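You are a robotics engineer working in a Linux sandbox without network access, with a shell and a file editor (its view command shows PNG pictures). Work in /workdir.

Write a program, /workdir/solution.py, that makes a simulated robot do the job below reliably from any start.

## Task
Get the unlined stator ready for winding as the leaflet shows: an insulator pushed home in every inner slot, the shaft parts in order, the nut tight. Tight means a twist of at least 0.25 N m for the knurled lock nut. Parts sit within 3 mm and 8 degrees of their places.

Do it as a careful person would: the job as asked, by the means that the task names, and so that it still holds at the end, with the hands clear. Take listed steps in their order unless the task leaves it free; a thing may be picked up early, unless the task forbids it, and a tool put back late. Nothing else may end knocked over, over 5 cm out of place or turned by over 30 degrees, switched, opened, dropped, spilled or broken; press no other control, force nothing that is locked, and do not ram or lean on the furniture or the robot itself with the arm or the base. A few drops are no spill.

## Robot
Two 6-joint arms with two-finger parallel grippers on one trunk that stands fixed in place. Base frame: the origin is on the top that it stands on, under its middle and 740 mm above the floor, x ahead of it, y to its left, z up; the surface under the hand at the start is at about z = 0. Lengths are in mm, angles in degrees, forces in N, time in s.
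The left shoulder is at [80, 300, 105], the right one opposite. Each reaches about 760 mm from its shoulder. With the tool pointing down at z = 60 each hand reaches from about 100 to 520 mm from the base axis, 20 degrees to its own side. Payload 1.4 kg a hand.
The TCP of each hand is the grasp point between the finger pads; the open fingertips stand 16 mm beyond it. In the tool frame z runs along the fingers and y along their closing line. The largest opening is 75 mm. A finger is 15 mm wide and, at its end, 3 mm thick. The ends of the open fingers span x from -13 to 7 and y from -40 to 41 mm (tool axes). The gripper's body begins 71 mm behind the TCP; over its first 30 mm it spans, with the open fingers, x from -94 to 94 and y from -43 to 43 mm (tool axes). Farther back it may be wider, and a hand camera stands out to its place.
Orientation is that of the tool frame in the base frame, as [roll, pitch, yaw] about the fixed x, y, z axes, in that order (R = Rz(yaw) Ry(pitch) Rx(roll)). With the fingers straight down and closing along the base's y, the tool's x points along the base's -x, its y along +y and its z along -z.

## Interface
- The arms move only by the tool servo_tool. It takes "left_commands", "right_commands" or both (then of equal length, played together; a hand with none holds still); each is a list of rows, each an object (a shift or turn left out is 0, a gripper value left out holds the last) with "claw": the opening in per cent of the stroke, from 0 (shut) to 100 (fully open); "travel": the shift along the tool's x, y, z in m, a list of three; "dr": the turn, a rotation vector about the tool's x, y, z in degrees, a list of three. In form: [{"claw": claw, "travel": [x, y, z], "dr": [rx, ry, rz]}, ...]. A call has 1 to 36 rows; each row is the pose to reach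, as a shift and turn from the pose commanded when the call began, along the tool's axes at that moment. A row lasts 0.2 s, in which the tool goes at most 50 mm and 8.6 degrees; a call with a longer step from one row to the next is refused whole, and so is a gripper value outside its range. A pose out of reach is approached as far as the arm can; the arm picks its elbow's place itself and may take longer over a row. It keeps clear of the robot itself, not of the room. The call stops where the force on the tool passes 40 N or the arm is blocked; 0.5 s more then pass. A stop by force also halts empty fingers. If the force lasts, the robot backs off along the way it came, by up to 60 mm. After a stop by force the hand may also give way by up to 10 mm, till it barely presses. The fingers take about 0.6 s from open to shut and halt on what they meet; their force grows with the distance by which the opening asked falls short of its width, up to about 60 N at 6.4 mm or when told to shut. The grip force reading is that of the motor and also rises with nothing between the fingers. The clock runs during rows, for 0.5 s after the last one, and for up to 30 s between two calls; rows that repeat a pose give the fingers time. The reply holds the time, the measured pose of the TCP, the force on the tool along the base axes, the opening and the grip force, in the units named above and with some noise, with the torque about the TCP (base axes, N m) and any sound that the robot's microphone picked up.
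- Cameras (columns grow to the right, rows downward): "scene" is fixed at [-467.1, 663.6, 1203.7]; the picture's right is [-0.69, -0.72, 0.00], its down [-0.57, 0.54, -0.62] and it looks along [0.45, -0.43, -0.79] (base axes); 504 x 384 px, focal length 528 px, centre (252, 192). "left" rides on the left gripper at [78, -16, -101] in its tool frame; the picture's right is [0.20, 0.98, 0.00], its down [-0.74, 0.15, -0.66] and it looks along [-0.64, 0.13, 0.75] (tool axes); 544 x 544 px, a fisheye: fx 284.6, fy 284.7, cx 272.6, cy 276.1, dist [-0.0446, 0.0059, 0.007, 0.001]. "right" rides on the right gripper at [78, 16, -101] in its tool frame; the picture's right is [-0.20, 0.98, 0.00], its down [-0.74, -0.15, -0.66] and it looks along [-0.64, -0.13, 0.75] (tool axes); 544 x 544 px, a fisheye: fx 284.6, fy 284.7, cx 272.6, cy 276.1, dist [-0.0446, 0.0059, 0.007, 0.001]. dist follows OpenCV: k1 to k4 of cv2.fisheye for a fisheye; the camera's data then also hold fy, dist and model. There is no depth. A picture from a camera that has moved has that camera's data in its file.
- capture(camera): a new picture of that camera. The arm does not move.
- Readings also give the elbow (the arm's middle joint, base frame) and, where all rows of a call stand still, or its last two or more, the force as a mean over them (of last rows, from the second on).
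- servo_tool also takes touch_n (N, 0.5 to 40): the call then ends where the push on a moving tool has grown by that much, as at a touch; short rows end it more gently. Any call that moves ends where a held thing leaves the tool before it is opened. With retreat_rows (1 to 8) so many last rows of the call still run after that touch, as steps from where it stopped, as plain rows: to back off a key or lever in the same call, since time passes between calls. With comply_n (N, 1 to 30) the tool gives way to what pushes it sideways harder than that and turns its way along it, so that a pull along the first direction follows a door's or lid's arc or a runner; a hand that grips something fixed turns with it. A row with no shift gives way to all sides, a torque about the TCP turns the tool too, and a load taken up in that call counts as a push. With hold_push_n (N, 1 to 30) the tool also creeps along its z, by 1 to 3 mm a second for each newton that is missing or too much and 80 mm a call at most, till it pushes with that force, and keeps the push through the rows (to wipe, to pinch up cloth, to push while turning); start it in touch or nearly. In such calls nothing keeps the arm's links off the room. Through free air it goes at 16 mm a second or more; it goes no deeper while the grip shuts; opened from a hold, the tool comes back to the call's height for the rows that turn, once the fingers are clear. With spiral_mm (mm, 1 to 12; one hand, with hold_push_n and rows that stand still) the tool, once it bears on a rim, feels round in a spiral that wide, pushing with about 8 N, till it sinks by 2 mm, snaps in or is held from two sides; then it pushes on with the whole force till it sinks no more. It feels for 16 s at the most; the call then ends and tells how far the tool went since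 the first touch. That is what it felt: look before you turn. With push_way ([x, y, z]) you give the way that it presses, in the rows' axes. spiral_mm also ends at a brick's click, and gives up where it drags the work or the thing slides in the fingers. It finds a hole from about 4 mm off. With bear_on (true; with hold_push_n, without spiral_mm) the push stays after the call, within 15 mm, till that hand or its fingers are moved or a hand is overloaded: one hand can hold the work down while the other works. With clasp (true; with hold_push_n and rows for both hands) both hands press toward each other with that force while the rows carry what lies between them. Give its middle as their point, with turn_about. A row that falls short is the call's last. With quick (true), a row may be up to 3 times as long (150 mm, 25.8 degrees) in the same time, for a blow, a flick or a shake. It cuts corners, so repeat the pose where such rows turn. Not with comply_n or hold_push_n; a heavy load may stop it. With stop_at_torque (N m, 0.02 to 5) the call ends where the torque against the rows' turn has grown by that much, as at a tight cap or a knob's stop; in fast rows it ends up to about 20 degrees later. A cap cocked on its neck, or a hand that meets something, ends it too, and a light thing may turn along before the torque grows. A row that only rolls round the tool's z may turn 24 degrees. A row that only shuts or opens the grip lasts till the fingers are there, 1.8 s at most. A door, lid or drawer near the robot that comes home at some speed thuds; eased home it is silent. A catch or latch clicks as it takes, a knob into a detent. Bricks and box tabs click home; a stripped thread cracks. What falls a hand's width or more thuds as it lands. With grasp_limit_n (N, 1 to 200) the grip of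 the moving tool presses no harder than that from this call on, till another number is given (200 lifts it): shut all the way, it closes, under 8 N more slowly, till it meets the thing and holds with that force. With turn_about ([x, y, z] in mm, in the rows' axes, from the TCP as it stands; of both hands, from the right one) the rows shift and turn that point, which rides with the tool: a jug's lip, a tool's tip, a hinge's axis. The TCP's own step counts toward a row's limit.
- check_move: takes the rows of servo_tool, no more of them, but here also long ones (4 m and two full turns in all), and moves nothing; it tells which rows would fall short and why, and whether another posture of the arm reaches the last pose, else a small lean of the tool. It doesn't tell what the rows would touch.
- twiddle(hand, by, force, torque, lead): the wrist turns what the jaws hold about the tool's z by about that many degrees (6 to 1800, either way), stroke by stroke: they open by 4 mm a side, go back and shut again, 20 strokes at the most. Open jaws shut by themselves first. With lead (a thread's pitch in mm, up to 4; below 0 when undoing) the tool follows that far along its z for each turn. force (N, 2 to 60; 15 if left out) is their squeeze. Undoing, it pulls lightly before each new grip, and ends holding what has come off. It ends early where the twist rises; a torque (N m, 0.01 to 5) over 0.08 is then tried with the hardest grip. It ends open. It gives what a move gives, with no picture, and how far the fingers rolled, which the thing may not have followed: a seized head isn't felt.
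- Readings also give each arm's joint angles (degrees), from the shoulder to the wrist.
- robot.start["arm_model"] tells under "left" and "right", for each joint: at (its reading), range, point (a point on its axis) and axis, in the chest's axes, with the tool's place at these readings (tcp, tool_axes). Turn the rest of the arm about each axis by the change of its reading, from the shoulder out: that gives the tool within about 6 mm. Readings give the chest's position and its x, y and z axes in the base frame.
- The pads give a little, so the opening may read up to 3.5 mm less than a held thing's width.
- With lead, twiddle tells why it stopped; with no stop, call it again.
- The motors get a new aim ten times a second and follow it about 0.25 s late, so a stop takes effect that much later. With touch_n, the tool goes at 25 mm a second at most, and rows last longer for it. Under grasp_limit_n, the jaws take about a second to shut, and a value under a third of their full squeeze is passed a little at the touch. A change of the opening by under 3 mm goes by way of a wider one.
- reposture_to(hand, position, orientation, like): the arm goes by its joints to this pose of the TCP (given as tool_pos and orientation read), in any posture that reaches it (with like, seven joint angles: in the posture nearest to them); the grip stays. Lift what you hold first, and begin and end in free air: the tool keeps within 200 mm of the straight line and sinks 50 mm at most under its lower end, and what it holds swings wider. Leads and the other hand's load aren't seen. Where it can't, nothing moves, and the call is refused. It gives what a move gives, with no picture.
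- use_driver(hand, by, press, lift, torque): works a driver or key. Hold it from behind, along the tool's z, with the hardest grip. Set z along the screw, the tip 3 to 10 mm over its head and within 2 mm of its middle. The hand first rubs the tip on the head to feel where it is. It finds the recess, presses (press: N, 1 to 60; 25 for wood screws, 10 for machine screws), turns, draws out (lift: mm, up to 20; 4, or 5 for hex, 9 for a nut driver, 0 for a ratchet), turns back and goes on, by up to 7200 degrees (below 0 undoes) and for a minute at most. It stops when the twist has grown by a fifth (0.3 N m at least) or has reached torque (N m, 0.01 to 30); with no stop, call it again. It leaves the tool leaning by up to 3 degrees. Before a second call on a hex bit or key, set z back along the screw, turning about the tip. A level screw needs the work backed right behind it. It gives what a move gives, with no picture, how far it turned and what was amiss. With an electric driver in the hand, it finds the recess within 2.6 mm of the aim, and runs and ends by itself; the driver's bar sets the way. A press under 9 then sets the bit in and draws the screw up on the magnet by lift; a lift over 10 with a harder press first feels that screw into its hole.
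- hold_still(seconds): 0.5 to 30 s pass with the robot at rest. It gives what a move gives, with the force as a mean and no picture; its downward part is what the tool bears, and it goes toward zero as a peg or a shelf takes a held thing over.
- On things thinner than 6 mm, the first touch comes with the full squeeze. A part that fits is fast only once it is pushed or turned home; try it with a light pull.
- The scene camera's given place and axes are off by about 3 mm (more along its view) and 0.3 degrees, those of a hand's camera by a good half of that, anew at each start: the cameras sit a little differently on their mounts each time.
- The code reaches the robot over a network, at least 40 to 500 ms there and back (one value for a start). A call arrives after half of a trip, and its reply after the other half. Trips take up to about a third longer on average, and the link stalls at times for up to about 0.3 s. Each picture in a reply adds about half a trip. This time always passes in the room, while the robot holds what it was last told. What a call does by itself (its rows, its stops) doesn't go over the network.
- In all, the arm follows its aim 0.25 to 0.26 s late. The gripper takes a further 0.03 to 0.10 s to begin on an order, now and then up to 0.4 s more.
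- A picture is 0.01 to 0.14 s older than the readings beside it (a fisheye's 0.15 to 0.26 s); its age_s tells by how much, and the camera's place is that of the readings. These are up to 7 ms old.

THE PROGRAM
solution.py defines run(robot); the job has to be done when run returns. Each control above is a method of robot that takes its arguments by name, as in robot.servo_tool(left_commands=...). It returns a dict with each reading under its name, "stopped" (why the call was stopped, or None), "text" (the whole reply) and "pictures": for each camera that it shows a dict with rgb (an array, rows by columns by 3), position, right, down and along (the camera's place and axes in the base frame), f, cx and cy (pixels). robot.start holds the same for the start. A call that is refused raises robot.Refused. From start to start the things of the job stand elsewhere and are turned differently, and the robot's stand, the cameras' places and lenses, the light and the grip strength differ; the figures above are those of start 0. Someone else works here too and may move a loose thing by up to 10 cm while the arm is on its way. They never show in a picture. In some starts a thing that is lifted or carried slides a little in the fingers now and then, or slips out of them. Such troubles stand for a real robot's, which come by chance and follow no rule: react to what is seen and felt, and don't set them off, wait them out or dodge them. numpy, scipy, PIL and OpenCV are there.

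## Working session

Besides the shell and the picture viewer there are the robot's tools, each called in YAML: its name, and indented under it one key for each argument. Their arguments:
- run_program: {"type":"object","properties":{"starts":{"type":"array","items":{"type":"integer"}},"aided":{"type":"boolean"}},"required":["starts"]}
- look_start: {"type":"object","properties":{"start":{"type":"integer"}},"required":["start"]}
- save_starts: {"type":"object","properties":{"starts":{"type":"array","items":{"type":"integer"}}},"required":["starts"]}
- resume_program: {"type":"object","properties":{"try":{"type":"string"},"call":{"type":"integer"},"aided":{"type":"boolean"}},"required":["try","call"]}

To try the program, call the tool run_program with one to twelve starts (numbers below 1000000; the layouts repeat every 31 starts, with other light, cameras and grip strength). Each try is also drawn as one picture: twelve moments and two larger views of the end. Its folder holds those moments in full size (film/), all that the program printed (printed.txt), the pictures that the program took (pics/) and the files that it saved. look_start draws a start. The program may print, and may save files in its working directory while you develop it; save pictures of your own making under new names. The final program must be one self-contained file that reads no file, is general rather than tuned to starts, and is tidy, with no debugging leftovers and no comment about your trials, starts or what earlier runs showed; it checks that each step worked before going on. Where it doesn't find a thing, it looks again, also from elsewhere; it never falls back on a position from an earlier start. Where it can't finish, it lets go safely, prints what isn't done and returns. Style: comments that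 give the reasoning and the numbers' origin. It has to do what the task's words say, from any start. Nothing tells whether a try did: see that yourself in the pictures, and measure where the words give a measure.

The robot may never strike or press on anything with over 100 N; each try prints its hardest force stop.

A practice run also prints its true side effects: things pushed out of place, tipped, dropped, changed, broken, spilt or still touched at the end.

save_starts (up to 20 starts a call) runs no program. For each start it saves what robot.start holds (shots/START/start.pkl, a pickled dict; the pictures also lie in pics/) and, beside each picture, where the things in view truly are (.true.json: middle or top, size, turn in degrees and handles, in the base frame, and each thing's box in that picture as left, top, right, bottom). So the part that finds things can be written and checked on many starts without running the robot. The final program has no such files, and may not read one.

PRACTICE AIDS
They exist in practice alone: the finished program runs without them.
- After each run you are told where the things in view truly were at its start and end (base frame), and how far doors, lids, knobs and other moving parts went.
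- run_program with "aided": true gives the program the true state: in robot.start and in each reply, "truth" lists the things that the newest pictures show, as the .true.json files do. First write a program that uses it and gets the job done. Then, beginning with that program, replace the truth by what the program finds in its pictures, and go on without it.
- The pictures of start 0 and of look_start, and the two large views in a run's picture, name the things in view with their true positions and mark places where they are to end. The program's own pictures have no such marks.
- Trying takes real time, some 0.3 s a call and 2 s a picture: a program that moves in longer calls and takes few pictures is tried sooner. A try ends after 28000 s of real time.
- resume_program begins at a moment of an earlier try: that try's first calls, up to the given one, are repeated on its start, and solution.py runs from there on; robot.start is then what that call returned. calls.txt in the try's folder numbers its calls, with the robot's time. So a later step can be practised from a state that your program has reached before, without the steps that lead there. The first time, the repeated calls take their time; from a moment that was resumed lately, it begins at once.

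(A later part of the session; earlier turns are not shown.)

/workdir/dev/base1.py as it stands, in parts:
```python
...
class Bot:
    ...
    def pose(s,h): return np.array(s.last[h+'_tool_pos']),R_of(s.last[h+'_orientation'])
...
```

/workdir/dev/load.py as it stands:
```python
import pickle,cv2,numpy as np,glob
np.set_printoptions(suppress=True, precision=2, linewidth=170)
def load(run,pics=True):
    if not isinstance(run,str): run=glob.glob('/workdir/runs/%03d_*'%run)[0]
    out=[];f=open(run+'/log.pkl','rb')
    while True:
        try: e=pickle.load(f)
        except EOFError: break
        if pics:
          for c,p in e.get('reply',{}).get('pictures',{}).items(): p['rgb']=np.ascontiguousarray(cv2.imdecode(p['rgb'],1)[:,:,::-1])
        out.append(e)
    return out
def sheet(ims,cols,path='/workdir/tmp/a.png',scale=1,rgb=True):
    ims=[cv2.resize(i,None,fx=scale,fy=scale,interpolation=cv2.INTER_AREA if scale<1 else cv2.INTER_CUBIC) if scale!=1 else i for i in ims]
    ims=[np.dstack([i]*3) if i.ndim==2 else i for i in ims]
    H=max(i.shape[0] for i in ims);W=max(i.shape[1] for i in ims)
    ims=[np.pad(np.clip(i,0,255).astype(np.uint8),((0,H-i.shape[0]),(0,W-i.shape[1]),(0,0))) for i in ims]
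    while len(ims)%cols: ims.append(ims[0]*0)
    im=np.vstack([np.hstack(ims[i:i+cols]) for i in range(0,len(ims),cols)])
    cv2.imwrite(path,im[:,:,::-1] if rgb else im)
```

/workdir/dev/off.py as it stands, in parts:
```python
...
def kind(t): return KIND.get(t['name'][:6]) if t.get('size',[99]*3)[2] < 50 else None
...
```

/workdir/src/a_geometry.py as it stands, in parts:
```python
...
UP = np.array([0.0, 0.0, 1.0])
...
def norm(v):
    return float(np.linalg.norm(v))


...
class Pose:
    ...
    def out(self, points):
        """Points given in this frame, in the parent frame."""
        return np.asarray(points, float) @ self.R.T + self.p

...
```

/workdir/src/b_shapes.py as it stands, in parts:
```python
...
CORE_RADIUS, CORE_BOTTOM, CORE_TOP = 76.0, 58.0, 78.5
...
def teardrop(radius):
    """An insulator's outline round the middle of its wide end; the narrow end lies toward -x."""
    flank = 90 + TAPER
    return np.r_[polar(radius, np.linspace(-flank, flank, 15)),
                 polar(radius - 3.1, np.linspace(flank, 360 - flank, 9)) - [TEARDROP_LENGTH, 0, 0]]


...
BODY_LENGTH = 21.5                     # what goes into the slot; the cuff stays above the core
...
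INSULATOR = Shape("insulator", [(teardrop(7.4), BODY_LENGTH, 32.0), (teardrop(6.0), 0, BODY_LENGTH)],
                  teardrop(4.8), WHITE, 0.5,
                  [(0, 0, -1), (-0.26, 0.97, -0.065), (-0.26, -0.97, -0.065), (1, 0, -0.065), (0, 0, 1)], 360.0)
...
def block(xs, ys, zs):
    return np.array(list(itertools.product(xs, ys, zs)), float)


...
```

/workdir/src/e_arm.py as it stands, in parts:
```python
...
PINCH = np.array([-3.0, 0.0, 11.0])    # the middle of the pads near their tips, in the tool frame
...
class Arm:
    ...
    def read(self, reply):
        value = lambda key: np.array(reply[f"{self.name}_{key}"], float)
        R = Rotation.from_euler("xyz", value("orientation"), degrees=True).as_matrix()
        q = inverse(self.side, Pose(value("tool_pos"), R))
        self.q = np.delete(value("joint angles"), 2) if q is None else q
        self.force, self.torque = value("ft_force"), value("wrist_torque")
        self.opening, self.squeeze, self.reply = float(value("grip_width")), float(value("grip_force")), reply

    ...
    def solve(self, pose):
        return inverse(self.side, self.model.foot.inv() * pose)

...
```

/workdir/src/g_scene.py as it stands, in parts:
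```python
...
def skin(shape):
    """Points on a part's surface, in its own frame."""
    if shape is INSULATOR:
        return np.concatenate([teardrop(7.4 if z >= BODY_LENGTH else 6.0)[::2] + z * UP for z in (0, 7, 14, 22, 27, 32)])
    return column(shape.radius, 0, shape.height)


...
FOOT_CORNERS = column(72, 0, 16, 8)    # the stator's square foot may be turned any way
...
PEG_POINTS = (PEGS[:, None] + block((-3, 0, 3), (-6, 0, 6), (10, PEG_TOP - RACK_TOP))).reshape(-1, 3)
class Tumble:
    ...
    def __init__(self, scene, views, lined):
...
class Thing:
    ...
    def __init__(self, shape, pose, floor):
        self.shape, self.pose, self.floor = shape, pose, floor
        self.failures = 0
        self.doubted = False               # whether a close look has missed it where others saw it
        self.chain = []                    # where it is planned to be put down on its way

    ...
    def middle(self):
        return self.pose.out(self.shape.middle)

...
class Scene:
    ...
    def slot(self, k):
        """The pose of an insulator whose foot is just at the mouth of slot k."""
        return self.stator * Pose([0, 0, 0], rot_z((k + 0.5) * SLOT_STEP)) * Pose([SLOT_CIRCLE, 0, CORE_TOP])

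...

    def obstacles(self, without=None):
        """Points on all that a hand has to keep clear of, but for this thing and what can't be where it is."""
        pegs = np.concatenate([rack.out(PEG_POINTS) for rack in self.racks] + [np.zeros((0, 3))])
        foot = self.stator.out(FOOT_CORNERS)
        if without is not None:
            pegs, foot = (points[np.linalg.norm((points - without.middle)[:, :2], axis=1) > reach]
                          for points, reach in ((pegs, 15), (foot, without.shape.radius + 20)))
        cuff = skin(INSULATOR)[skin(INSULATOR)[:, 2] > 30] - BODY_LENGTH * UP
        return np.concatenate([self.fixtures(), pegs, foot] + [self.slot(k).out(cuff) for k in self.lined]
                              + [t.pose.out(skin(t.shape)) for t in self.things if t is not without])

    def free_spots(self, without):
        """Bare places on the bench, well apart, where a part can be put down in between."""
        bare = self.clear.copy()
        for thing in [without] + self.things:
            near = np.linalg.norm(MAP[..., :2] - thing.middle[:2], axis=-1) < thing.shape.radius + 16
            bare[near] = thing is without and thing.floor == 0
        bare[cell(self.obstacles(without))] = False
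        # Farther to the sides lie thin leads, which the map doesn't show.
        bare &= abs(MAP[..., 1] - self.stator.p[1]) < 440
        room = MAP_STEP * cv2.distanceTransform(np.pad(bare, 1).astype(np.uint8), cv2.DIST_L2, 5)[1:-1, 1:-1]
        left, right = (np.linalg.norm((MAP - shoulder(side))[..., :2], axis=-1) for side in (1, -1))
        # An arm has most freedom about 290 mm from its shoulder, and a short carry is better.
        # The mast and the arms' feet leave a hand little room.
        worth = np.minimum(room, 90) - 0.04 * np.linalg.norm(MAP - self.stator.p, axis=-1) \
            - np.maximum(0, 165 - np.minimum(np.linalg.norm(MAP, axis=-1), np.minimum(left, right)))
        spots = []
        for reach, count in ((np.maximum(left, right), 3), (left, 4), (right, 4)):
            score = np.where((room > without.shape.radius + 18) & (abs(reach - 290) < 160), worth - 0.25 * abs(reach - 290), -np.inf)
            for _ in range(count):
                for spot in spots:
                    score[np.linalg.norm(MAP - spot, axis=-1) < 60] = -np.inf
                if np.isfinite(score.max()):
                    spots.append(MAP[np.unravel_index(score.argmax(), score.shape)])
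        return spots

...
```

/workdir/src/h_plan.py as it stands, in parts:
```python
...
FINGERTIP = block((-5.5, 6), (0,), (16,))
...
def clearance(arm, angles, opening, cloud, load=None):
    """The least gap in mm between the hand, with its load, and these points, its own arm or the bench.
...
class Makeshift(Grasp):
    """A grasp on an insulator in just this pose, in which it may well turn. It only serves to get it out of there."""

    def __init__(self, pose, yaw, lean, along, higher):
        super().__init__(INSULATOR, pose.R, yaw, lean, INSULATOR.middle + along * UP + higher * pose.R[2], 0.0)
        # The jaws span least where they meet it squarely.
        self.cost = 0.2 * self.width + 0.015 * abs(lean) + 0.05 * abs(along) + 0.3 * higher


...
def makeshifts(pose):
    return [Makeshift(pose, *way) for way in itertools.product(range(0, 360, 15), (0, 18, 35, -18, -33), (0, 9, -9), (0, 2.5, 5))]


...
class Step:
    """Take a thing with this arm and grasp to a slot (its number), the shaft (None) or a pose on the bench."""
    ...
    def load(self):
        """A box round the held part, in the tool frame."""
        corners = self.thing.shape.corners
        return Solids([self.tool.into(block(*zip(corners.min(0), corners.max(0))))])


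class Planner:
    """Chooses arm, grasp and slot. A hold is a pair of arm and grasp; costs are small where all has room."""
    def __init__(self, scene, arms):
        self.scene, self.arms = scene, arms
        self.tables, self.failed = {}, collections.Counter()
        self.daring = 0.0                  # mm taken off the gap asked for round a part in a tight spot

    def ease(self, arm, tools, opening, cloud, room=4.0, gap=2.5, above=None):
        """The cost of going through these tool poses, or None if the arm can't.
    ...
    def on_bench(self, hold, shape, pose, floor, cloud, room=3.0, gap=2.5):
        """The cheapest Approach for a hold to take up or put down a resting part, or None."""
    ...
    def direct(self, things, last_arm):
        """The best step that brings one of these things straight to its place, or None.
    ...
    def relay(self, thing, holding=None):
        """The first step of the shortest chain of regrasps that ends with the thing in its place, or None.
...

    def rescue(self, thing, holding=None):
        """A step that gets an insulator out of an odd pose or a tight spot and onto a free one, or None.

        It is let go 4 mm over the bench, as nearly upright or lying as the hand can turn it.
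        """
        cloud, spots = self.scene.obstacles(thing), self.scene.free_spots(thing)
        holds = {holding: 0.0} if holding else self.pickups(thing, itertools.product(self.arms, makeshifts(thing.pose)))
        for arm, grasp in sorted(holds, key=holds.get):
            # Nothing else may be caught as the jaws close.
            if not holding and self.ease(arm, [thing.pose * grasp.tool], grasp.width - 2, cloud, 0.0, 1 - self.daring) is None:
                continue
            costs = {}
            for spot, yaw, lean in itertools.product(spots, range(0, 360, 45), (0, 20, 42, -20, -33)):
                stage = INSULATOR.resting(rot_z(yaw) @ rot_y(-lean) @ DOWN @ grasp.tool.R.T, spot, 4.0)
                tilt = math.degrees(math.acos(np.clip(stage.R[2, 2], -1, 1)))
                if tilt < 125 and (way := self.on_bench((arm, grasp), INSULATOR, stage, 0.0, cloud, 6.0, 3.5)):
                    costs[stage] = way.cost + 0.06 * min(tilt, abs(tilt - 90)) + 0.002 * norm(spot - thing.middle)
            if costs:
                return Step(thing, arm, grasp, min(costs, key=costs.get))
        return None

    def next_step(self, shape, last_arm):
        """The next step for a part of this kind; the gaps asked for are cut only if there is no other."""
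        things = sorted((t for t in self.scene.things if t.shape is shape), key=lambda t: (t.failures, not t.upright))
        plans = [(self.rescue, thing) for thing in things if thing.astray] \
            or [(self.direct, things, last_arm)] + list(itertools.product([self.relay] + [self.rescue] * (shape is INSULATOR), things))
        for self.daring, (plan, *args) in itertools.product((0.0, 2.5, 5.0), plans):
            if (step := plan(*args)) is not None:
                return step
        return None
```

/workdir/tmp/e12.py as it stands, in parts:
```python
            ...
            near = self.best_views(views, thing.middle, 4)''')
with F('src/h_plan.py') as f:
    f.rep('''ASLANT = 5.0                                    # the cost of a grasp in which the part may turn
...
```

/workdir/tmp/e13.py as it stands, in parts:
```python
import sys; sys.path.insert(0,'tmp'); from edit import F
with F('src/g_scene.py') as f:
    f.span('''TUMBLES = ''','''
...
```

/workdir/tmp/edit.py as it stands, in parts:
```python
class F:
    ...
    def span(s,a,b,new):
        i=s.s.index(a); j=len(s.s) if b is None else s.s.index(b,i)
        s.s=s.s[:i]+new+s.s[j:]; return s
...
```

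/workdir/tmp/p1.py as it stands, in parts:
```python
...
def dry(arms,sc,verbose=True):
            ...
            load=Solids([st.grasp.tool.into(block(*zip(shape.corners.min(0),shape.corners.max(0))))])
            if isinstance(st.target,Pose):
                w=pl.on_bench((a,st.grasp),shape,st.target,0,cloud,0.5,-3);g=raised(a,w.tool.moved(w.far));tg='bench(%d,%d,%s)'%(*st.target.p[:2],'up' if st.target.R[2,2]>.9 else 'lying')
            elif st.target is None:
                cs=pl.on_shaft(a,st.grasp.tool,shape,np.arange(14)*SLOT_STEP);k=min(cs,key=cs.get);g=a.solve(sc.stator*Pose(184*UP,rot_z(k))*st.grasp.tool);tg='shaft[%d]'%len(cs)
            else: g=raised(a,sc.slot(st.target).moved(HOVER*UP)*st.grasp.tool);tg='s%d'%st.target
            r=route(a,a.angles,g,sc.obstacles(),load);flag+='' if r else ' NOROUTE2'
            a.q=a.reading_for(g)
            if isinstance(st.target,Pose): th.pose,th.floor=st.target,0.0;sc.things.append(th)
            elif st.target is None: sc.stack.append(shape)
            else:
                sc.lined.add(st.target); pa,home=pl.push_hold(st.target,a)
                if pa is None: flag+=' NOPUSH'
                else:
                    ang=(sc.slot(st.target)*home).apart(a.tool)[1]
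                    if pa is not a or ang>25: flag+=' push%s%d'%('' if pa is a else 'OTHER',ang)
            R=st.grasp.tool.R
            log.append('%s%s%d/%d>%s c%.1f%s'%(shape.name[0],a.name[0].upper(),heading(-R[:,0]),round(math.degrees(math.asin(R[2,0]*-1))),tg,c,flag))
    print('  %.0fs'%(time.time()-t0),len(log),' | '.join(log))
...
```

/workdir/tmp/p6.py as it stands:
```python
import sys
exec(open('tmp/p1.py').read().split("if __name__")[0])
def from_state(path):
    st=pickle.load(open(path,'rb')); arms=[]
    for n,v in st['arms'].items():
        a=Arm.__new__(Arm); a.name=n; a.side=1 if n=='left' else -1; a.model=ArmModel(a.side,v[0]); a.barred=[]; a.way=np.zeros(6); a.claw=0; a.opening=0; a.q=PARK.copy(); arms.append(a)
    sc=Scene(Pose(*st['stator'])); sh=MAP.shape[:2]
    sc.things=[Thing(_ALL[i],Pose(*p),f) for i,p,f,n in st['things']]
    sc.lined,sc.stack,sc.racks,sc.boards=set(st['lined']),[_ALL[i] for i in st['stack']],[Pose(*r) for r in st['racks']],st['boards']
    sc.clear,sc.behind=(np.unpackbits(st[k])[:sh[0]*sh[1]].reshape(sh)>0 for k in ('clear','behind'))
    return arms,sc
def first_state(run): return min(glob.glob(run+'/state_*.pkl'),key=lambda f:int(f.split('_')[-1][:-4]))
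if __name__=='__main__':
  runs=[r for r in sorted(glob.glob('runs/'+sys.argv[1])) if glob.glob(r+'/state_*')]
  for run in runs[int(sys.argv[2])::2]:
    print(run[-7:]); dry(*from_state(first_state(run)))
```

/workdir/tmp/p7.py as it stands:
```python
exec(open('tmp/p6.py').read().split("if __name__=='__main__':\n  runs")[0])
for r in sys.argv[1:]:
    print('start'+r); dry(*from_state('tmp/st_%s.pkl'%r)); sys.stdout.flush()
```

View /workdir/tmp/a.png

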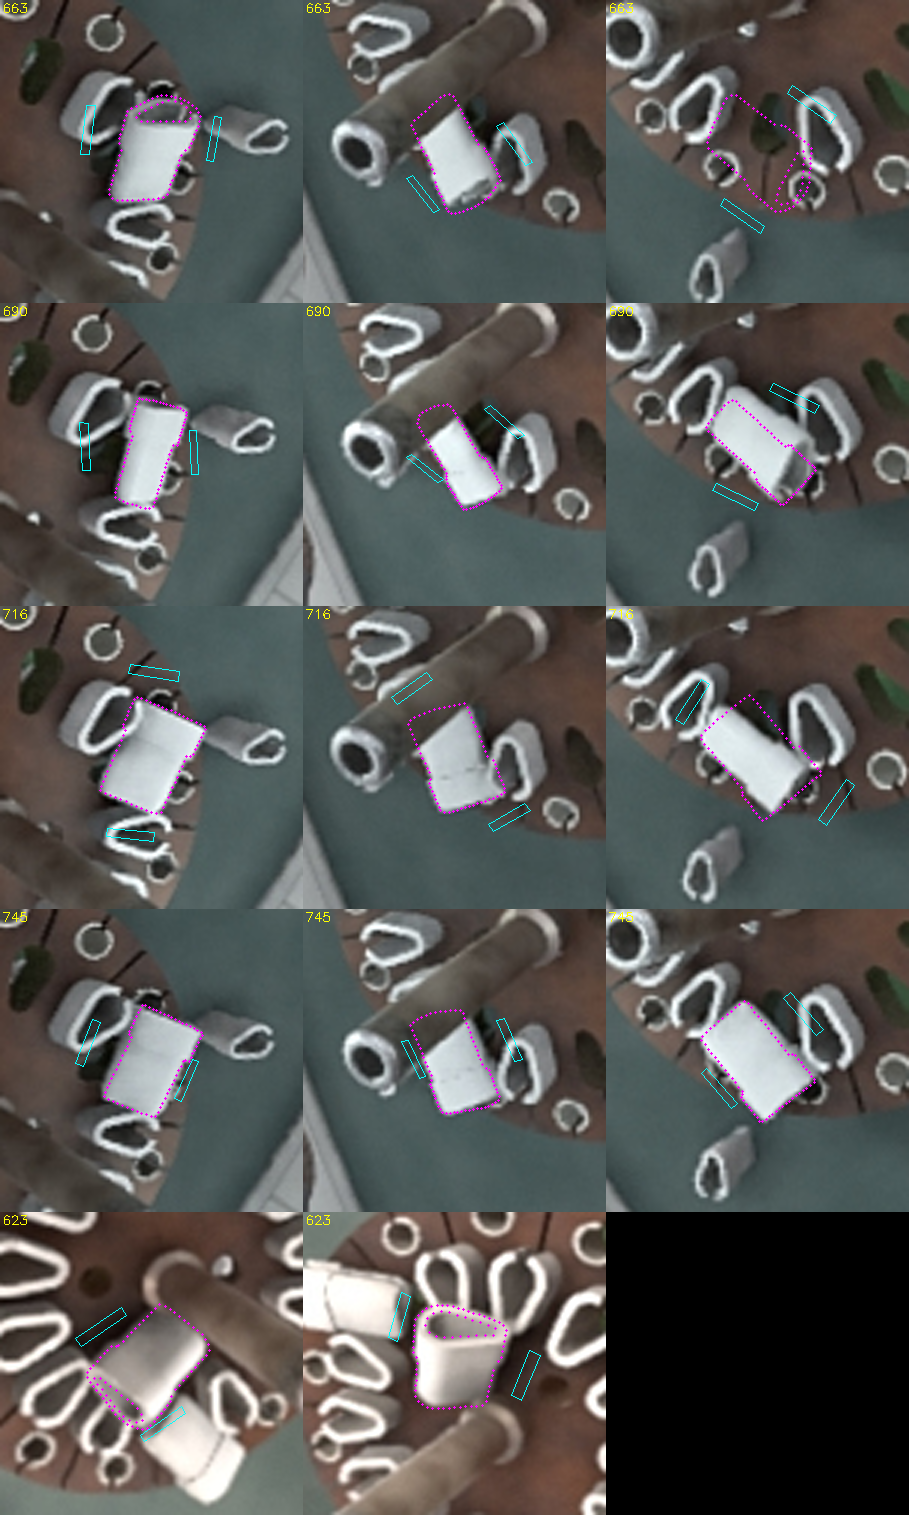

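```bash
cd /workdir; cat > tmp/e14.py <<'EOF'
import sys; sys.path.insert(0,'tmp'); from edit import F
with F('src/g_scene.py') as f:
    f.rep('''        cuff = skin(INSULATOR)[skin(INSULATOR)[:, 2] > 30] - BODY_LENGTH * UP
''','''        cuff = np.r_[teardrop(7.4), block(range(-12, 4, 3), (0,), (0,))] + (INSULATOR.height - BODY_LENGTH) * UP
''')
with F('src/h_plan.py') as f:
    f.rep('''    def __init__(self, pose, yaw, lean, along, higher):''','''    def __init__(self, pose, yaw, lean, along, higher, room):''')
    f.rep('''0.05 * abs(along) + 0.3 * higher
''','''0.05 * abs(along) + 0.4 * higher + 0.25 * (7 - room)
        self.opening = self.width + 2 * room
''')
    f.rep('''    return [Makeshift(pose, *way) for way in itertools.product(range(0, 360, 15), (0, 18, 35, -18, -33), (0, 9, -9), (0, 2.5, 5))]
''','''    ways = itertools.product(range(0, 360, 15), (0, 18, 35, -18, -33), (0, 4.5, -4.5, 9, -9), (0, 2.5, 5), (7, 3.5))
    return sorted((Makeshift(pose, *way) for way in ways), key=lambda grasp: grasp.cost)
''')
    f.rep('''        self.daring = 0.0  ''','''        self.tried = []                    # the tool's poses in earlier makeshift grasps
        self.daring = 0.0  ''')
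    f.span('''    def rescue(self, thing, holding=None):''','''            costs = {}
            for spot, yaw, lean''','''    def makeshift_holds(self, thing, cloud):
        """The best holds on an insulator just as it lies, in that order. Those like an earlier one count as worse."""
        costs = {}
        for grasp, arm in itertools.product(makeshifts(thing.pose), self.arms):
            if grasp.cost > min(costs.values(), default=math.inf) + 1:
                break
            tool = thing.pose * grasp.tool
            way = self.on_bench((arm, grasp), INSULATOR, thing.pose, thing.floor, cloud, 3.0, 2.5 - self.daring)
            # Nothing else may be caught as the jaws close.
            if way and self.ease(arm, [tool], grasp.width - 2, cloud, 0.0, 1 - self.daring) is not None:
                alike = [norm(tool.out(PINCH) - old.out(PINCH)) < 4 and abs(tool.R[:, 1] @ old.R[:, 1]) > 0.93 for old in self.tried]
                costs[arm, grasp] = way.cost + 3 * sum(alike)
        return sorted(costs, key=costs.get)

    def rescue(self, thing, holding=None):
        """A step that gets an insulator out of an odd pose or a tight spot and onto a free one, or None.

        It is let go 4 mm over the bench, as nearly upright or lying as the hand can turn it.
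        """
        cloud, spots = self.scene.obstacles(thing), self.scene.free_spots(thing)
        for arm, grasp in [holding] if holding else self.makeshift_holds(thing, cloud):
''')
    f.rep('''            if costs:
                return Step(thing, arm, grasp, min(costs, key=costs.get))''','''            if costs:
                self.tried.append(thing.pose * grasp.tool)
                return Step(thing, arm, grasp, min(costs, key=costs.get))''')
EOF
python3 tmp/e14.py; export OMP_NUM_THREADS=1; python3 tmp/q4.py & python3 tmp/st8.py 42:663 42:690 42:716 42:745 53:623; wait
```

```text
[(array([271.7, 226.9,  16. ]), np.float64(-1.0))]
Makeshift left daring 0.0 width 15.2 cost 3.8 tips 19.5 lean 18 [303.8 290.4  26.4] tilt 120 3.7s
027_start53 430 10 [(array([281. ,  40.7,  96.9]), np.float64(0.76))] [[288.0, 42.0, 92.0]] 24.1s
Makeshift left daring 0.0 width 17.9 cost 4.3 tips 98.2 lean 18 [316.2 -36.8  16.9] tilt 100 2.3s
027_start53 623 13 [(array([276.2,  66.9,  90.6]), np.float64(0.44))] [[275.0, 68.0, 90.0], [294.0, 33.0, 84.0]] 9.5s
Makeshift left daring 0.0 width 22.8 cost 6.0 tips 92.1 lean 0 [269.4 212.1  12.1] tilt 83 3.9s
027_start56 511 13 [(array([313.7, 424.2,  97.1]), np.float64(0.09))] [[311.0, 424.0, 95.0]] 22.5s
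663 left daring 0.0 width 27.1 cost 6.9 middle [322.2 223.2  90.6] top 103.9 tips 92.1 lean 0 gap 3.1 tilt 96 4.7s
690 left daring 0.0 width 23.5 cost 7.1 middle [329.3 224.4  87.2] top 97.8 tips 82.1 lean 18 gap 3.0 tilt 91 3.6s
716 left daring 2.5 width 23.4 cost 8.0 middle [326.8 224.5  84. ] top 93.3 tips 83.5 lean 0 gap 1.1 tilt 86 8.1s
745 left daring 2.5 width 23.6 cost 6.2 middle [330.7 223.8  85.5] top 93.1 tips 82.4 lean 0 gap 0.8 tilt 86 6.0s
623 left daring 0.0 width 22.8 cost 6.0 middle [276.2  66.9  90.6] top 106.1 tips 92.1 lean 0 gap 3.1 tilt 83 2.2sTraceback (most recent call last):
  File "/workdir/tmp/q4.py", line 14, in <module>
    show(Planner(sc,arms),arms)
    ~~~~^^^^^^^^^^^^^^^^^^^^^^^
  File "/workdir/tmp/q4.py", line 7, in show
    print(type(st.grasp).__name__,st.arm.name,'daring',pl.daring,'width %.1f cost %.1f'%(st.grasp.width,st.grasp.cost),'tips',tool.out(FINGERTIP)[:,2].min().round(1),'lean %d'%math.degrees(math.acos(-tool.R[2,2])),st.target.p,'tilt %d'%math.degrees(math.acos(st.target.R[2,2])),'%.1fs'%(time.time()-t0))
                                                                                                                                                                                             ~~~~~~~~~^^^^^^^^^^^^^^
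ValueError: math domain error
```

View /workdir/tmp/a.png

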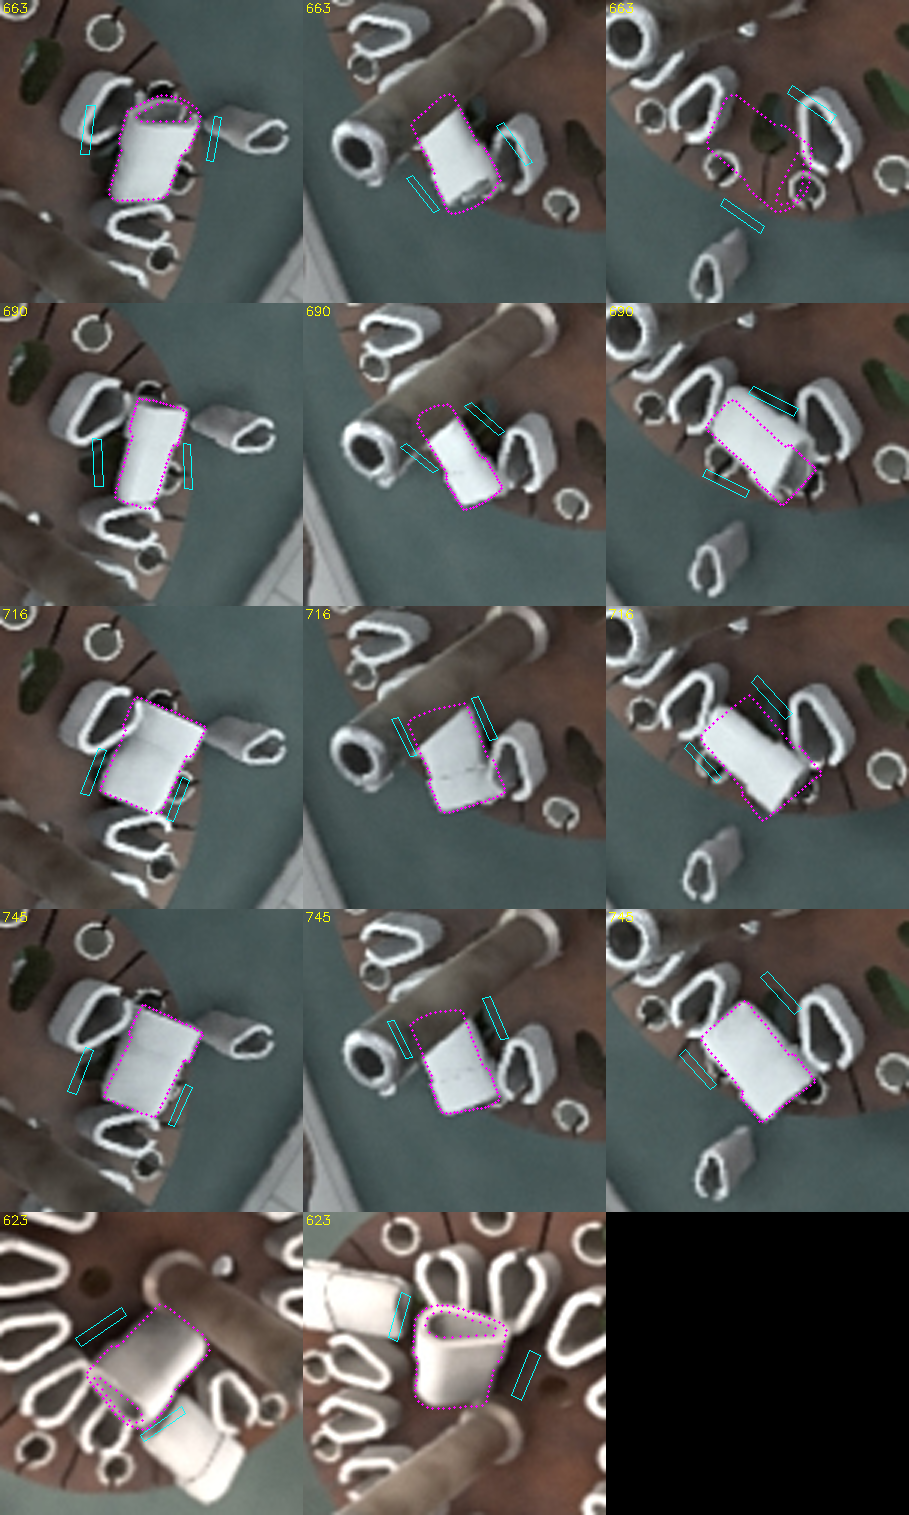

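```bash
cd /workdir; python3 - <<'EOF'
import sys; sys.path.insert(0,'tmp'); from edit import F
with F('src/h_plan.py') as f:
    f.rep('''    def makeshift_holds(self, thing, cloud):
        """The best holds on an insulator just as it lies, in that order. Those like an earlier one count as worse."""
        costs = {}
''','''    def makeshift_holds(self, thing):
        """The best holds on an insulator just as it lies, in that order. Those like an earlier one count as worse."""
        cloud, costs = self.scene.obstacles(thing), {}
''')
    f.rep('''        cloud, spots = self.scene.obstacles(thing), self.scene.free_spots(thing)
        for arm, grasp in [holding] if holding else self.makeshift_holds(thing, cloud):''','''        cloud, spots = self.scene.obstacles(thing), self.scene.free_spots(thing)
        for arm, grasp in [holding] if holding else self.makeshift_holds(thing):''')
with F('src/g_scene.py') as f:
    f.span('''    def obstacles(self, without=None):''','''    def free_spots''','''    def obstacles(self, without=None):
        """Points on all that a hand has to keep clear of, but for this thing, what it lies on, and what can't be where it is."""
        pegs = np.concatenate([rack.out(PEG_POINTS) for rack in self.racks] + [np.zeros((0, 3))])
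        fixtures, foot = self.fixtures(), self.stator.out(FOOT_CORNERS)
        if without is not None:
            def beyond(points, reach):
                return np.linalg.norm((points - without.middle)[:, :2], axis=1) > reach

            pegs, foot = pegs[beyond(pegs, 15)], foot[beyond(foot, without.shape.radius + 20)]
            if without.astray:
                fixtures = fixtures[beyond(fixtures, 35) | (fixtures[:, 2] > CORE_TOP + 3)]
        cuff = np.r_[teardrop(7.4), block(range(-12, 4, 3), (0,), (0,))] + (INSULATOR.height - BODY_LENGTH) * UP
        return np.concatenate([fixtures, pegs, foot] + [self.slot(k).out(cuff) for k in self.lined]
                              + [t.pose.out(skin(t.shape)) for t in self.things if t is not without])

''')
EOF
export OMP_NUM_THREADS=1; python3 tmp/st8.py 42:663 42:690 42:716 42:745 53:623; ls tmp/st_*.pkl | tr '\n' ' '; cat tmp/sum1.py
```

```text
663 left daring 0.0 width 27.1 cost 6.9 middle [322.2 223.2  90.6] top 103.9 tips 92.1 lean 0 gap 3.1 tilt 96 3.5s
690 left daring 0.0 width 23.5 cost 7.1 middle [329.3 224.4  87.2] top 97.8 tips 82.1 lean 18 gap 3.0 tilt 91 3.1s
716 left daring 2.5 width 23.4 cost 8.0 middle [326.8 224.5  84. ] top 93.3 tips 83.5 lean 0 gap 1.1 tilt 86 6.1s
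745 left daring 0.0 width 23.6 cost 8.6 middle [330.7 223.8  85.5] top 93.1 tips 80.7 lean 34 gap 3.0 tilt 93 3.4s
623 left daring 0.0 width 22.8 cost 6.0 middle [276.2  66.9  90.6] top 106.1 tips 92.1 lean 0 gap 3.1 tilt 83 2.1s
tmp/st_32.pkl tmp/st_38.pkl tmp/st_40.pkl tmp/st_41.pkl tmp/st_45.pkl tmp/st_47.pkl tmp/st_48.pkl tmp/st_50.pkl tmp/st_52.pkl tmp/st_53.pkl tmp/st_56.pkl tmp/st_60.pkl import sys,re
for l in sys.stdin:
    if l.startswith('  '):
        p=l.split('|'); print(p[0].split()[:2], 'relays',sum('bench' in x for x in p), 'turnpush',sum('push' in x for x in p), [x.strip()[:90] for x in p if re.search('STUCK|NOROUTE|DARING|NOPUSH|OTHER',x)])
    else: print(l.strip(),end=' ')
```

```bash
cd /workdir; export OMP_NUM_THREADS=1; sed -i 's/round(math.degrees(math.asin(R\[2,0\]\*-1)))/round(math.degrees(math.asin(np.clip(-R[2,0],-1,1))))/; s/flag=(.. if r else . NOROUTE1.)+/flag=(" MAKESHIFT" if isinstance(st.grasp,Makeshift) else "")+("" if r else " NOROUTE1")+/; s/th.pose,th.floor=st.target,0.0;/th.pose,th.floor=(shape.resting(rot_z(heading(st.target.R[:,0])),st.target.p,0.) if isinstance(st.grasp,Makeshift) else st.target),0.0;/' tmp/p1.py; sed -i 's/STUCK|/MAKESHIFT|STUCK|/' tmp/sum1.py; (python3 tmp/p6.py '028_*' 0 > tmp/o0; python3 tmp/p7.py 32 38 40 41 45 47 >> tmp/o0) & (python3 tmp/p6.py '028_*' 1 > tmp/o1;  python3 tmp/p7.py 48 50 52 53 56 60 >> tmp/o1); wait; cat tmp/o0 tmp/o1 | python3 tmp/sum1.py
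```

```text
start33 ['30s', '21'] relays 2 turnpush 2 ['iL31/-18>bench(355,248,up) c7.4 MAKESHIFT DARING', 'rL0/0>bench(140,80,up) c2.4 DARING']
start44 ['18s', '19'] relays 0 turnpush 6 []
start49 ['27s', '21'] relays 2 turnpush 3 []
start54 ['23s', '21'] relays 2 turnpush 2 []
start57 ['27s', '20'] relays 1 turnpush 4 []
start59 ['19s', '19'] relays 0 turnpush 5 ['rL0/-33>shaft[1] c1.5 NOROUTE1 NOROUTE2']
start32 ['20s', '20'] relays 1 turnpush 2 []
start38 ['33s', '23'] relays 4 turnpush 7 []
start40 ['30s', '24'] relays 5 turnpush 4 ['iL19/-83>bench(402,292,lying) c6.7 MAKESHIFT']
start41 ['21s', '22'] relays 3 turnpush 10 ['iR-173/-45>bench(308,-160,lying) c8.1 MAKESHIFT']
start45 ['26s', '24'] relays 5 turnpush 3 []
start47 ['29s', '23'] relays 4 turnpush 2 ['rR0/-18>shaft[1] c3.8 DARING']
start42 ['22s', '20'] relays 1 turnpush 4 []
start46 ['12s', '19'] relays 0 turnpush 5 []
start51 ['30s', '22'] relays 3 turnpush 2 []
start55 ['20s', '20'] relays 1 turnpush 3 []
start58 ['24s', '21'] relays 2 turnpush 6 []
start61 ['24s', '20'] relays 1 turnpush 5 []
start48 ['26s', '21'] relays 2 turnpush 4 []
start50 ['16s', '20'] relays 1 turnpush 6 []
start52 ['32s', '23'] relays 4 turnpush 4 ['bR0/-24>shaft[2] c3.8 DARING']
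start53 ['15s', '19'] relays 0 turnpush 4 []
start56 ['17s', '21'] relays 2 turnpush 6 ['iL-89/6>bench(372,299,lying) c7.5 MAKESHIFT']
start60 ['15s', '20'] relays 1 turnpush 4 []
```

```bash
cd /workdir; export OMP_NUM_THREADS=1; cat > tmp/q5.py <<'EOF'
exec(open('tmp/p6.py').read().split("if __name__=='__main__':\n  runs")[0])
np.set_printoptions(suppress=True, precision=0, linewidth=200)
_ns=Planner.next_step
def ns(self,shape,last):
    st=_ns(self,shape,last)
    if st and isinstance(st.grasp,Makeshift):
        tool=st.thing.pose*st.grasp.tool; a=st.arm
        print('MK',a.name,'daring',self.daring,st.thing.middle,'upness %.2f'%st.thing.pose.R[2,2],'w %.1f open %.1f'%(st.grasp.width,st.grasp.opening),'tips %.1f'%tool.out(FINGERTIP)[:,2].min(),'tool z',tool.R[:,2]*100,'gap %.1f'%clearance(a,a.solve(tool),st.grasp.opening,self.scene.obstacles(st.thing)),'-> upness %.2f'%st.target.R[2,2],'left',sum(t.shape is INSULATOR for t in self.scene.things),'stator',self.scene.stator.p)
        d=self.daring
        for self.daring in (2.5,5.0):
            s=self.direct([st.thing],last) or self.relay(st.thing); print('   standard at',self.daring,s and (s.arm.name,round(s.grasp.cost,1),round(clearance(s.arm,s.arm.solve(self.on_bench(s.hold,shape,s.thing.pose,s.thing.floor,self.scene.obstacles(s.thing),3,2.5-self.daring).tool),s.grasp.opening,self.scene.obstacles(s.thing)),1)))
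        self.daring=d
    return st
Planner.next_step=ns
for r in sys.argv[1:]:
    print(r); import io,contextlib as cl
    arms,sc=from_state('tmp/st_%s.pkl'%r if r!='33' else first_state('runs/028_start33')); sc.things=[t for t in sc.things]; dry(arms,sc)
EOF
python3 tmp/q5.py 33 40 | grep -vE '^  [0-9]+s' & python3 tmp/q5.py 41 56 | grep -vE '^  [0-9]+s'; wait
```

```text
41
MK right daring 0.0 [ 293. -110.    6.] upness 0.06 w 37.9 open 51.9 tips 0.4 tool z [ -8.  30. -95.] gap 8.7 -> upness 0.09 left 1 stator [286. -11.   0.]
   standard at 2.5 ('right', 0.5, 1.5)
   standard at 5.0 ('right', 1.4, -1.6)
56
MK left daring 0.0 [234. 272.  23.] upness 0.06 w 33.8 open 47.8 tips 18.4 tool z [   0.    0. -100.] gap 6.4 -> upness 0.03 left 1 stator [286. 389.   0.]
   standard at 2.5 ('left', 1.0, 1.5)
   standard at 5.0 ('left', 1.0, 1.5)
33
MK left daring 2.5 [137. 312.  16.] upness 1.00 w 17.9 open 31.9 tips 19.5 tool z [-22. -22. -95.] gap 0.4 -> upness 1.00 left 1 stator [285. -10.   0.]
   standard at 2.5 None
   standard at 5.0 ('left', 0.5, -1.8)
40
MK left daring 0.0 [291. 310.   6.] upness 0.06 w 24.7 open 38.7 tips 0.3 tool z [   0.    0. -100.] gap 3.4 -> upness 0.06 left 1 stator [284. 189.   0.]
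   standard at 2.5 ('left', 1.8, 0.8)
   standard at 5.0 ('left', 0.5, -0.4)
```

```bash
cd /workdir; export OMP_NUM_THREADS=1; python3 - <<'EOF'
import sys; sys.path.insert(0,'tmp'); from edit import F
with F('src/h_plan.py') as f:
    f.span('''        plans = [(self.rescue, thing) for thing in things if thing.astray]''',None,'''        fallen = [thing for thing in things if thing.astray]
        usual = [] if fallen else [(self.direct, things, last_arm)] + [(self.relay, thing) for thing in things]
        odd = [(self.rescue, thing) for thing in fallen or things if shape is INSULATOR]
        for self.daring, plans in ((0.0, usual), (2.5, usual), (0.0, odd), (2.5, odd), (5.0, usual + odd)):
            for plan, *args in plans:
                if (step := plan(*args)) is not None:
                    return step
        return None
''')
    f.rep("costs[stage] = way.cost + 0.06 * min(tilt, abs(tilt - 90))","costs[stage] = way.cost + 0.06 * min(tilt, abs(tilt - 90) + 15)")
EOF
cat tmp/v1.py; grep -n -E 'capture' runs/029_start56/calls.txt | awk -F'[: ]+' '$2>=441 && $2<=490 || $2>=667 && $2<=677' | cut -c1-80; python3 dev/steps.py 027_start56 | grep -n '234,27\|228,27' | cut -c1-250
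```

```text
import sys
exec(open('/workdir/dev/load.py').read())
ims=[]
for a in sys.argv[1:]:
    r,n=a.split(':'); L=load(glob.glob('/workdir/runs/'+r)[0],False)
    e=[e for e in L if e['n']==int(n) and e.get('reply',{}).get('pictures')][0]
    for c,p in e['reply']['pictures'].items(): ims.append(cv2.imdecode(p['rgb'],1))
sheet(ims,min(3,len(ims)),rgb=False)
441:441 626.8 s capture
444:444 633.3 s capture
447:447 638.1 s capture
450:450 642.9 s capture
453:453 650.9 s capture
468:468 669.4 s capture
471:471 672.7 s capture
474:474 676.2 s capture
477:477 682.1 s capture
480:480 687.5 s capture
483:483 694.1 s capture
486:486 697.4 s capture
489:489 701.5 s capture
667:667 1007.7 s capture
670:670 1015.2 s capture
673:673 1018.8 s capture
676:676 1025.0 s capture
```

```bash
cd /workdir; python3 tmp/v1.py 029_start56:483 029_start56:486 029_start56:489; grep -E '^STEP|MISHAP|found|close look False' runs/027_start56/printed.txt | cut -c1-130 | tail -22
```

```text
STEP n=103 t=106 insulator [136.4 501.7  16. ] up left yaw 0 lean 5 -> 13
STEP n=127 t=172 insulator [354.1 194.2  26. ] up left yaw 0 lean 5 -> 12
STEP n=151 t=204 insulator [276.   78.7  16. ] up left yaw 0 lean 5 -> 0
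STEP n=177 t=243 insulator [232.3 122.2  28. ] up left yaw 0 lean 0 -> 11
STEP n=204 t=285 insulator [231.8 156.5  28. ] up left yaw 0 lean 5 -> 1
STEP n=228 t=319 insulator [273.2 620.4  28. ] up left yaw 0 lean 0 -> 4
STEP n=250 t=349 insulator [280.8 652.8  28. ] up left yaw 0 lean 5 -> 3
STEP n=274 t=385 insulator [375.5 684.6  16. ] up left yaw 180 lean 34 -> 6
    299 MISHAP the stator didn't show where it was, and has been looked at again
STEP n=318 t=444 insulator [302.1 -15.   16. ] up left yaw 180 lean 34 -> 9
STEP n=348 t=493 insulator [241.4 211.   28. ] up left yaw 13 lean 12 -> 5
STEP n=376 t=541 insulator [171.8 645.6  16. ] up left yaw -69 lean 33 -> 8
STEP n=399 t=576 insulator [164.6 424.4  16. ] up left yaw 90 lean 33 -> 2
STEP n=425 t=617 insulator [365.4 726.6  16. ] up left yaw 0 lean 34 -> ('bench', array([136.4, 100. ,   0. ]), 'up')
STEP n=449 t=661 insulator [132.3 100.   16. ] up left yaw 0 lean 12 -> 10
STEP n=472 t=694 insulator [407.1 389.3  16. ] up left yaw 180 lean 5 -> ('bench', array([368.2,  26.2,   0. ]), 'up')
STEP n=490 t=721 insulator [373.6  24.3  16. ] up left yaw 70 lean 33 -> 7
    500 MISHAP the left arm stopped: stopped in row 19 (left hand): the held thing left the tool; the commanded pose is now the me
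    572 MISHAP no insulator is to be seen
    667 MISHAP no insulator is within reach
    710 MISHAP no insulator is within reach
```

View /workdir/tmp/a.png

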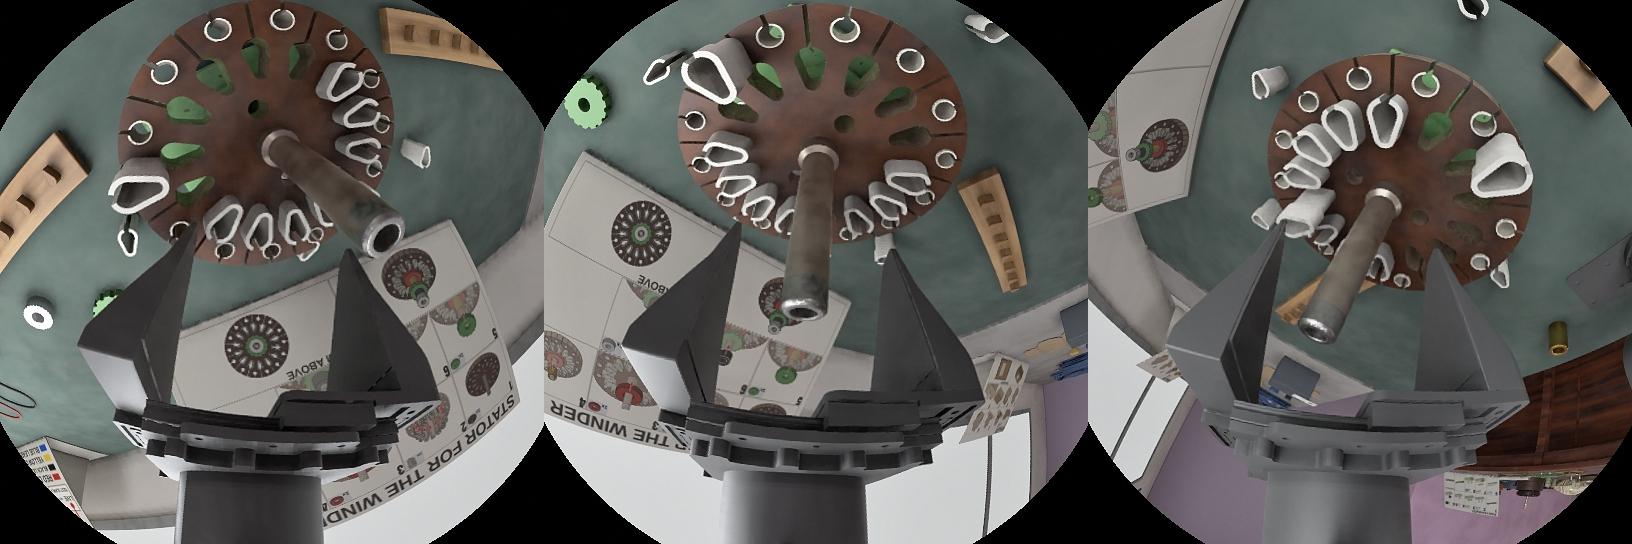

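```bash
cd /workdir; export OMP_NUM_THREADS=1; python3 - <<'EOF'
exec(open('tmp/p6.py').read().split("if __name__=='__main__':\n  runs")[0])
np.set_printoptions(suppress=True, precision=0, linewidth=200)
for f in ('tmp/st_56.pkl',first_state('runs/029_start56'),first_state('runs/027_start56')):
    arms,sc=from_state(f); print(f,[(*t.middle.round().astype(int).tolist(),) for t in sc.things if t.shape is INSULATOR],[r.p for r in sc.racks])
import collections
c=collections.Counter()
for run in sorted(glob.glob('runs/02[789]_start*')):
    L=load(run,False); T={}
    for e in L[:125]:
        for t in e.get('reply',{}).get('truth',[]):
            if kind(t) is INSULATOR: T[tuple(t['centre'])]=t.get('tilt')
    arms,sc=from_state(first_state(run))
    odd=[t.middle for t in sc.things if t.shape is INSULATOR and min(norm(t.middle-np.array(k)) for k in T)>9]
    print(run[-7:],sum(t.shape is INSULATOR for t in sc.things),len(sc.things),'lying z',sorted({k[2] for k,v in T.items() if v and v>45}),'phantoms',odd)
EOF
```

```text
tmp/st_56.pkl [(232, 156, 28), (273, 621, 28), (281, 653, 28), (232, 122, 28), (366, 727, 16), (376, 685, 16), (137, 502, 16), (407, 390, 16), (172, 646, 16), (165, 424, 16), (354, 194, 26), (276, 78, 16), (242, 211, 28), (234, 272, 23)] [array([232., 158.,   0.]), array([283., 658.,   0.])]
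runs/029_start56/state_103.pkl [(232, 156, 28), (274, 620, 28), (232, 122, 28), (281, 653, 28), (366, 727, 16), (376, 685, 16), (137, 502, 16), (407, 389, 16), (172, 646, 16), (165, 424, 16), (354, 194, 26), (242, 211, 28), (276, 78, 16), (234, 272, 23)] [array([232., 158.,   0.]), array([282., 658.,   0.])]
runs/027_start56/state_103.pkl [(232, 157, 28), (273, 620, 28), (232, 122, 28), (281, 653, 28), (365, 727, 16), (376, 685, 16), (136, 502, 16), (407, 389, 16), (172, 646, 16), (165, 424, 16), (354, 194, 26), (276, 79, 16), (241, 211, 28), (302, -15, 16)] [array([232., 158.,   0.]), array([283., 658.,   0.])]
start32 14 18 lying z [] phantoms []
start38 14 19 lying z [] phantoms []
start40 14 19 lying z [6.0, 11.0] phantoms []
start41 14 19 lying z [6.0] phantoms []
start45 14 19 lying z [6.0] phantoms []
start47 13 18 lying z [6.0] phantoms []
start48 14 19 lying z [] phantoms []
start50 14 19 lying z [] phantoms []
start52 14 18 lying z [11.0] phantoms []
start53 14 18 lying z [] phantoms [array([ 293., -345.,   16.])]
start56 14 19 lying z [] phantoms []
start60 14 19 lying z [] phantoms []
start33 14 19 lying z [] phantoms []
start42 14 19 lying z [] phantoms []
start44 14 19 lying z [] phantoms []
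start46 14 19 lying z [] phantoms []
start49 14 19 lying z [11.0] phantoms []
start51 14 19 lying z [6.0] phantoms []
start54 14 19 lying z [11.0] phantoms []
start55 14 19 lying z [6.0] phantoms []
start57 14 19 lying z [] phantoms []
start58 14 19 lying z [6.0] phantoms []
start59 14 19 lying z [] phantoms []
start61 14 19 lying z [] phantoms []
start42 14 19 lying z [] phantoms []
start56 14 19 lying z [] phantoms [array([234., 272.,  23.])]
```

```bash
cd /workdir; export OMP_NUM_THREADS=1; cat tmp/sv2.py
```

```text
exec(open('tmp/sv.py').read().split("if __name__")[0])
def build(run):
    arms,views,truth=survey_views(run)
    f=run+'/cal3.pkl'
    if not os.path.exists(f):
        st=learn(arms,None,views[:26]); st=learn(arms,st,views)
        pickle.dump(([a.model.errors for a in arms],st.p,st.R,[sum(v.sighting is not None and v.arm is a for v in views) for a in arms]),open(f,'wb'))
    E,p,R,c=pickle.load(open(f,'rb'))
    for a,e in zip(arms,E): a.model=ArmModel(a.side,e)
    for v in views: v.pose=v.stance.camera(v.arm.model)
    arms=[a for a,n in zip(arms,c) if n>=4]; views=[v for v in views if v.arm in arms]
    sc=Scene(Pose(p,R)); sc.map_bench(views); sc.search(views)
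    return arms,sc,views,truth
def save_state(path,arms,sc):
    P=lambda p:(p.p,p.R)
    pickle.dump(dict(arms={a.name:(a.model.errors,) for a in arms},stator=P(sc.stator),things=[(_ALL.index(t.shape),P(t.pose),t.floor,0) for t in sc.things],lined=set(),stack=[],clear=np.packbits(sc.clear),behind=np.packbits(sc.behind),racks=[P(r) for r in sc.racks],boards=sc.boards),open(path,'wb'))
if __name__=='__main__':
  for run in sorted(glob.glob('runs/'+sys.argv[1]))[int(sys.argv[2])::2]:
    t0=time.time(); arms,sc,views,truth=build(run); truth=[t for t in truth if kind(t)]
    save_state('tmp/st_%s.pkl'%run.split('start')[1],arms,sc)
    out=[]
    for th in sc.things:
        c=[t for t in truth if kind(t) is th.shape]; t=min(c,key=lambda t:norm(t['centre']-th.middle),default=None)
        d=None if t is None else (th.middle-t['centre'])
        if d is not None and (norm(d[:2])>3.5 or abs(d[2])>1.6): out.append((th.shape.name[:5],th.middle.round().tolist(),round(float(th.match),2),None if d is None else d.round().tolist()))
    print(run[-11:],len(arms),'%.0fs'%(time.time()-t0),'missing',[(s.name,sc.missing(s)) for s in _ALL if sc.missing(s)],'minmatch %.2f'%min(t.match for t in sc.things),out,flush=True)
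```

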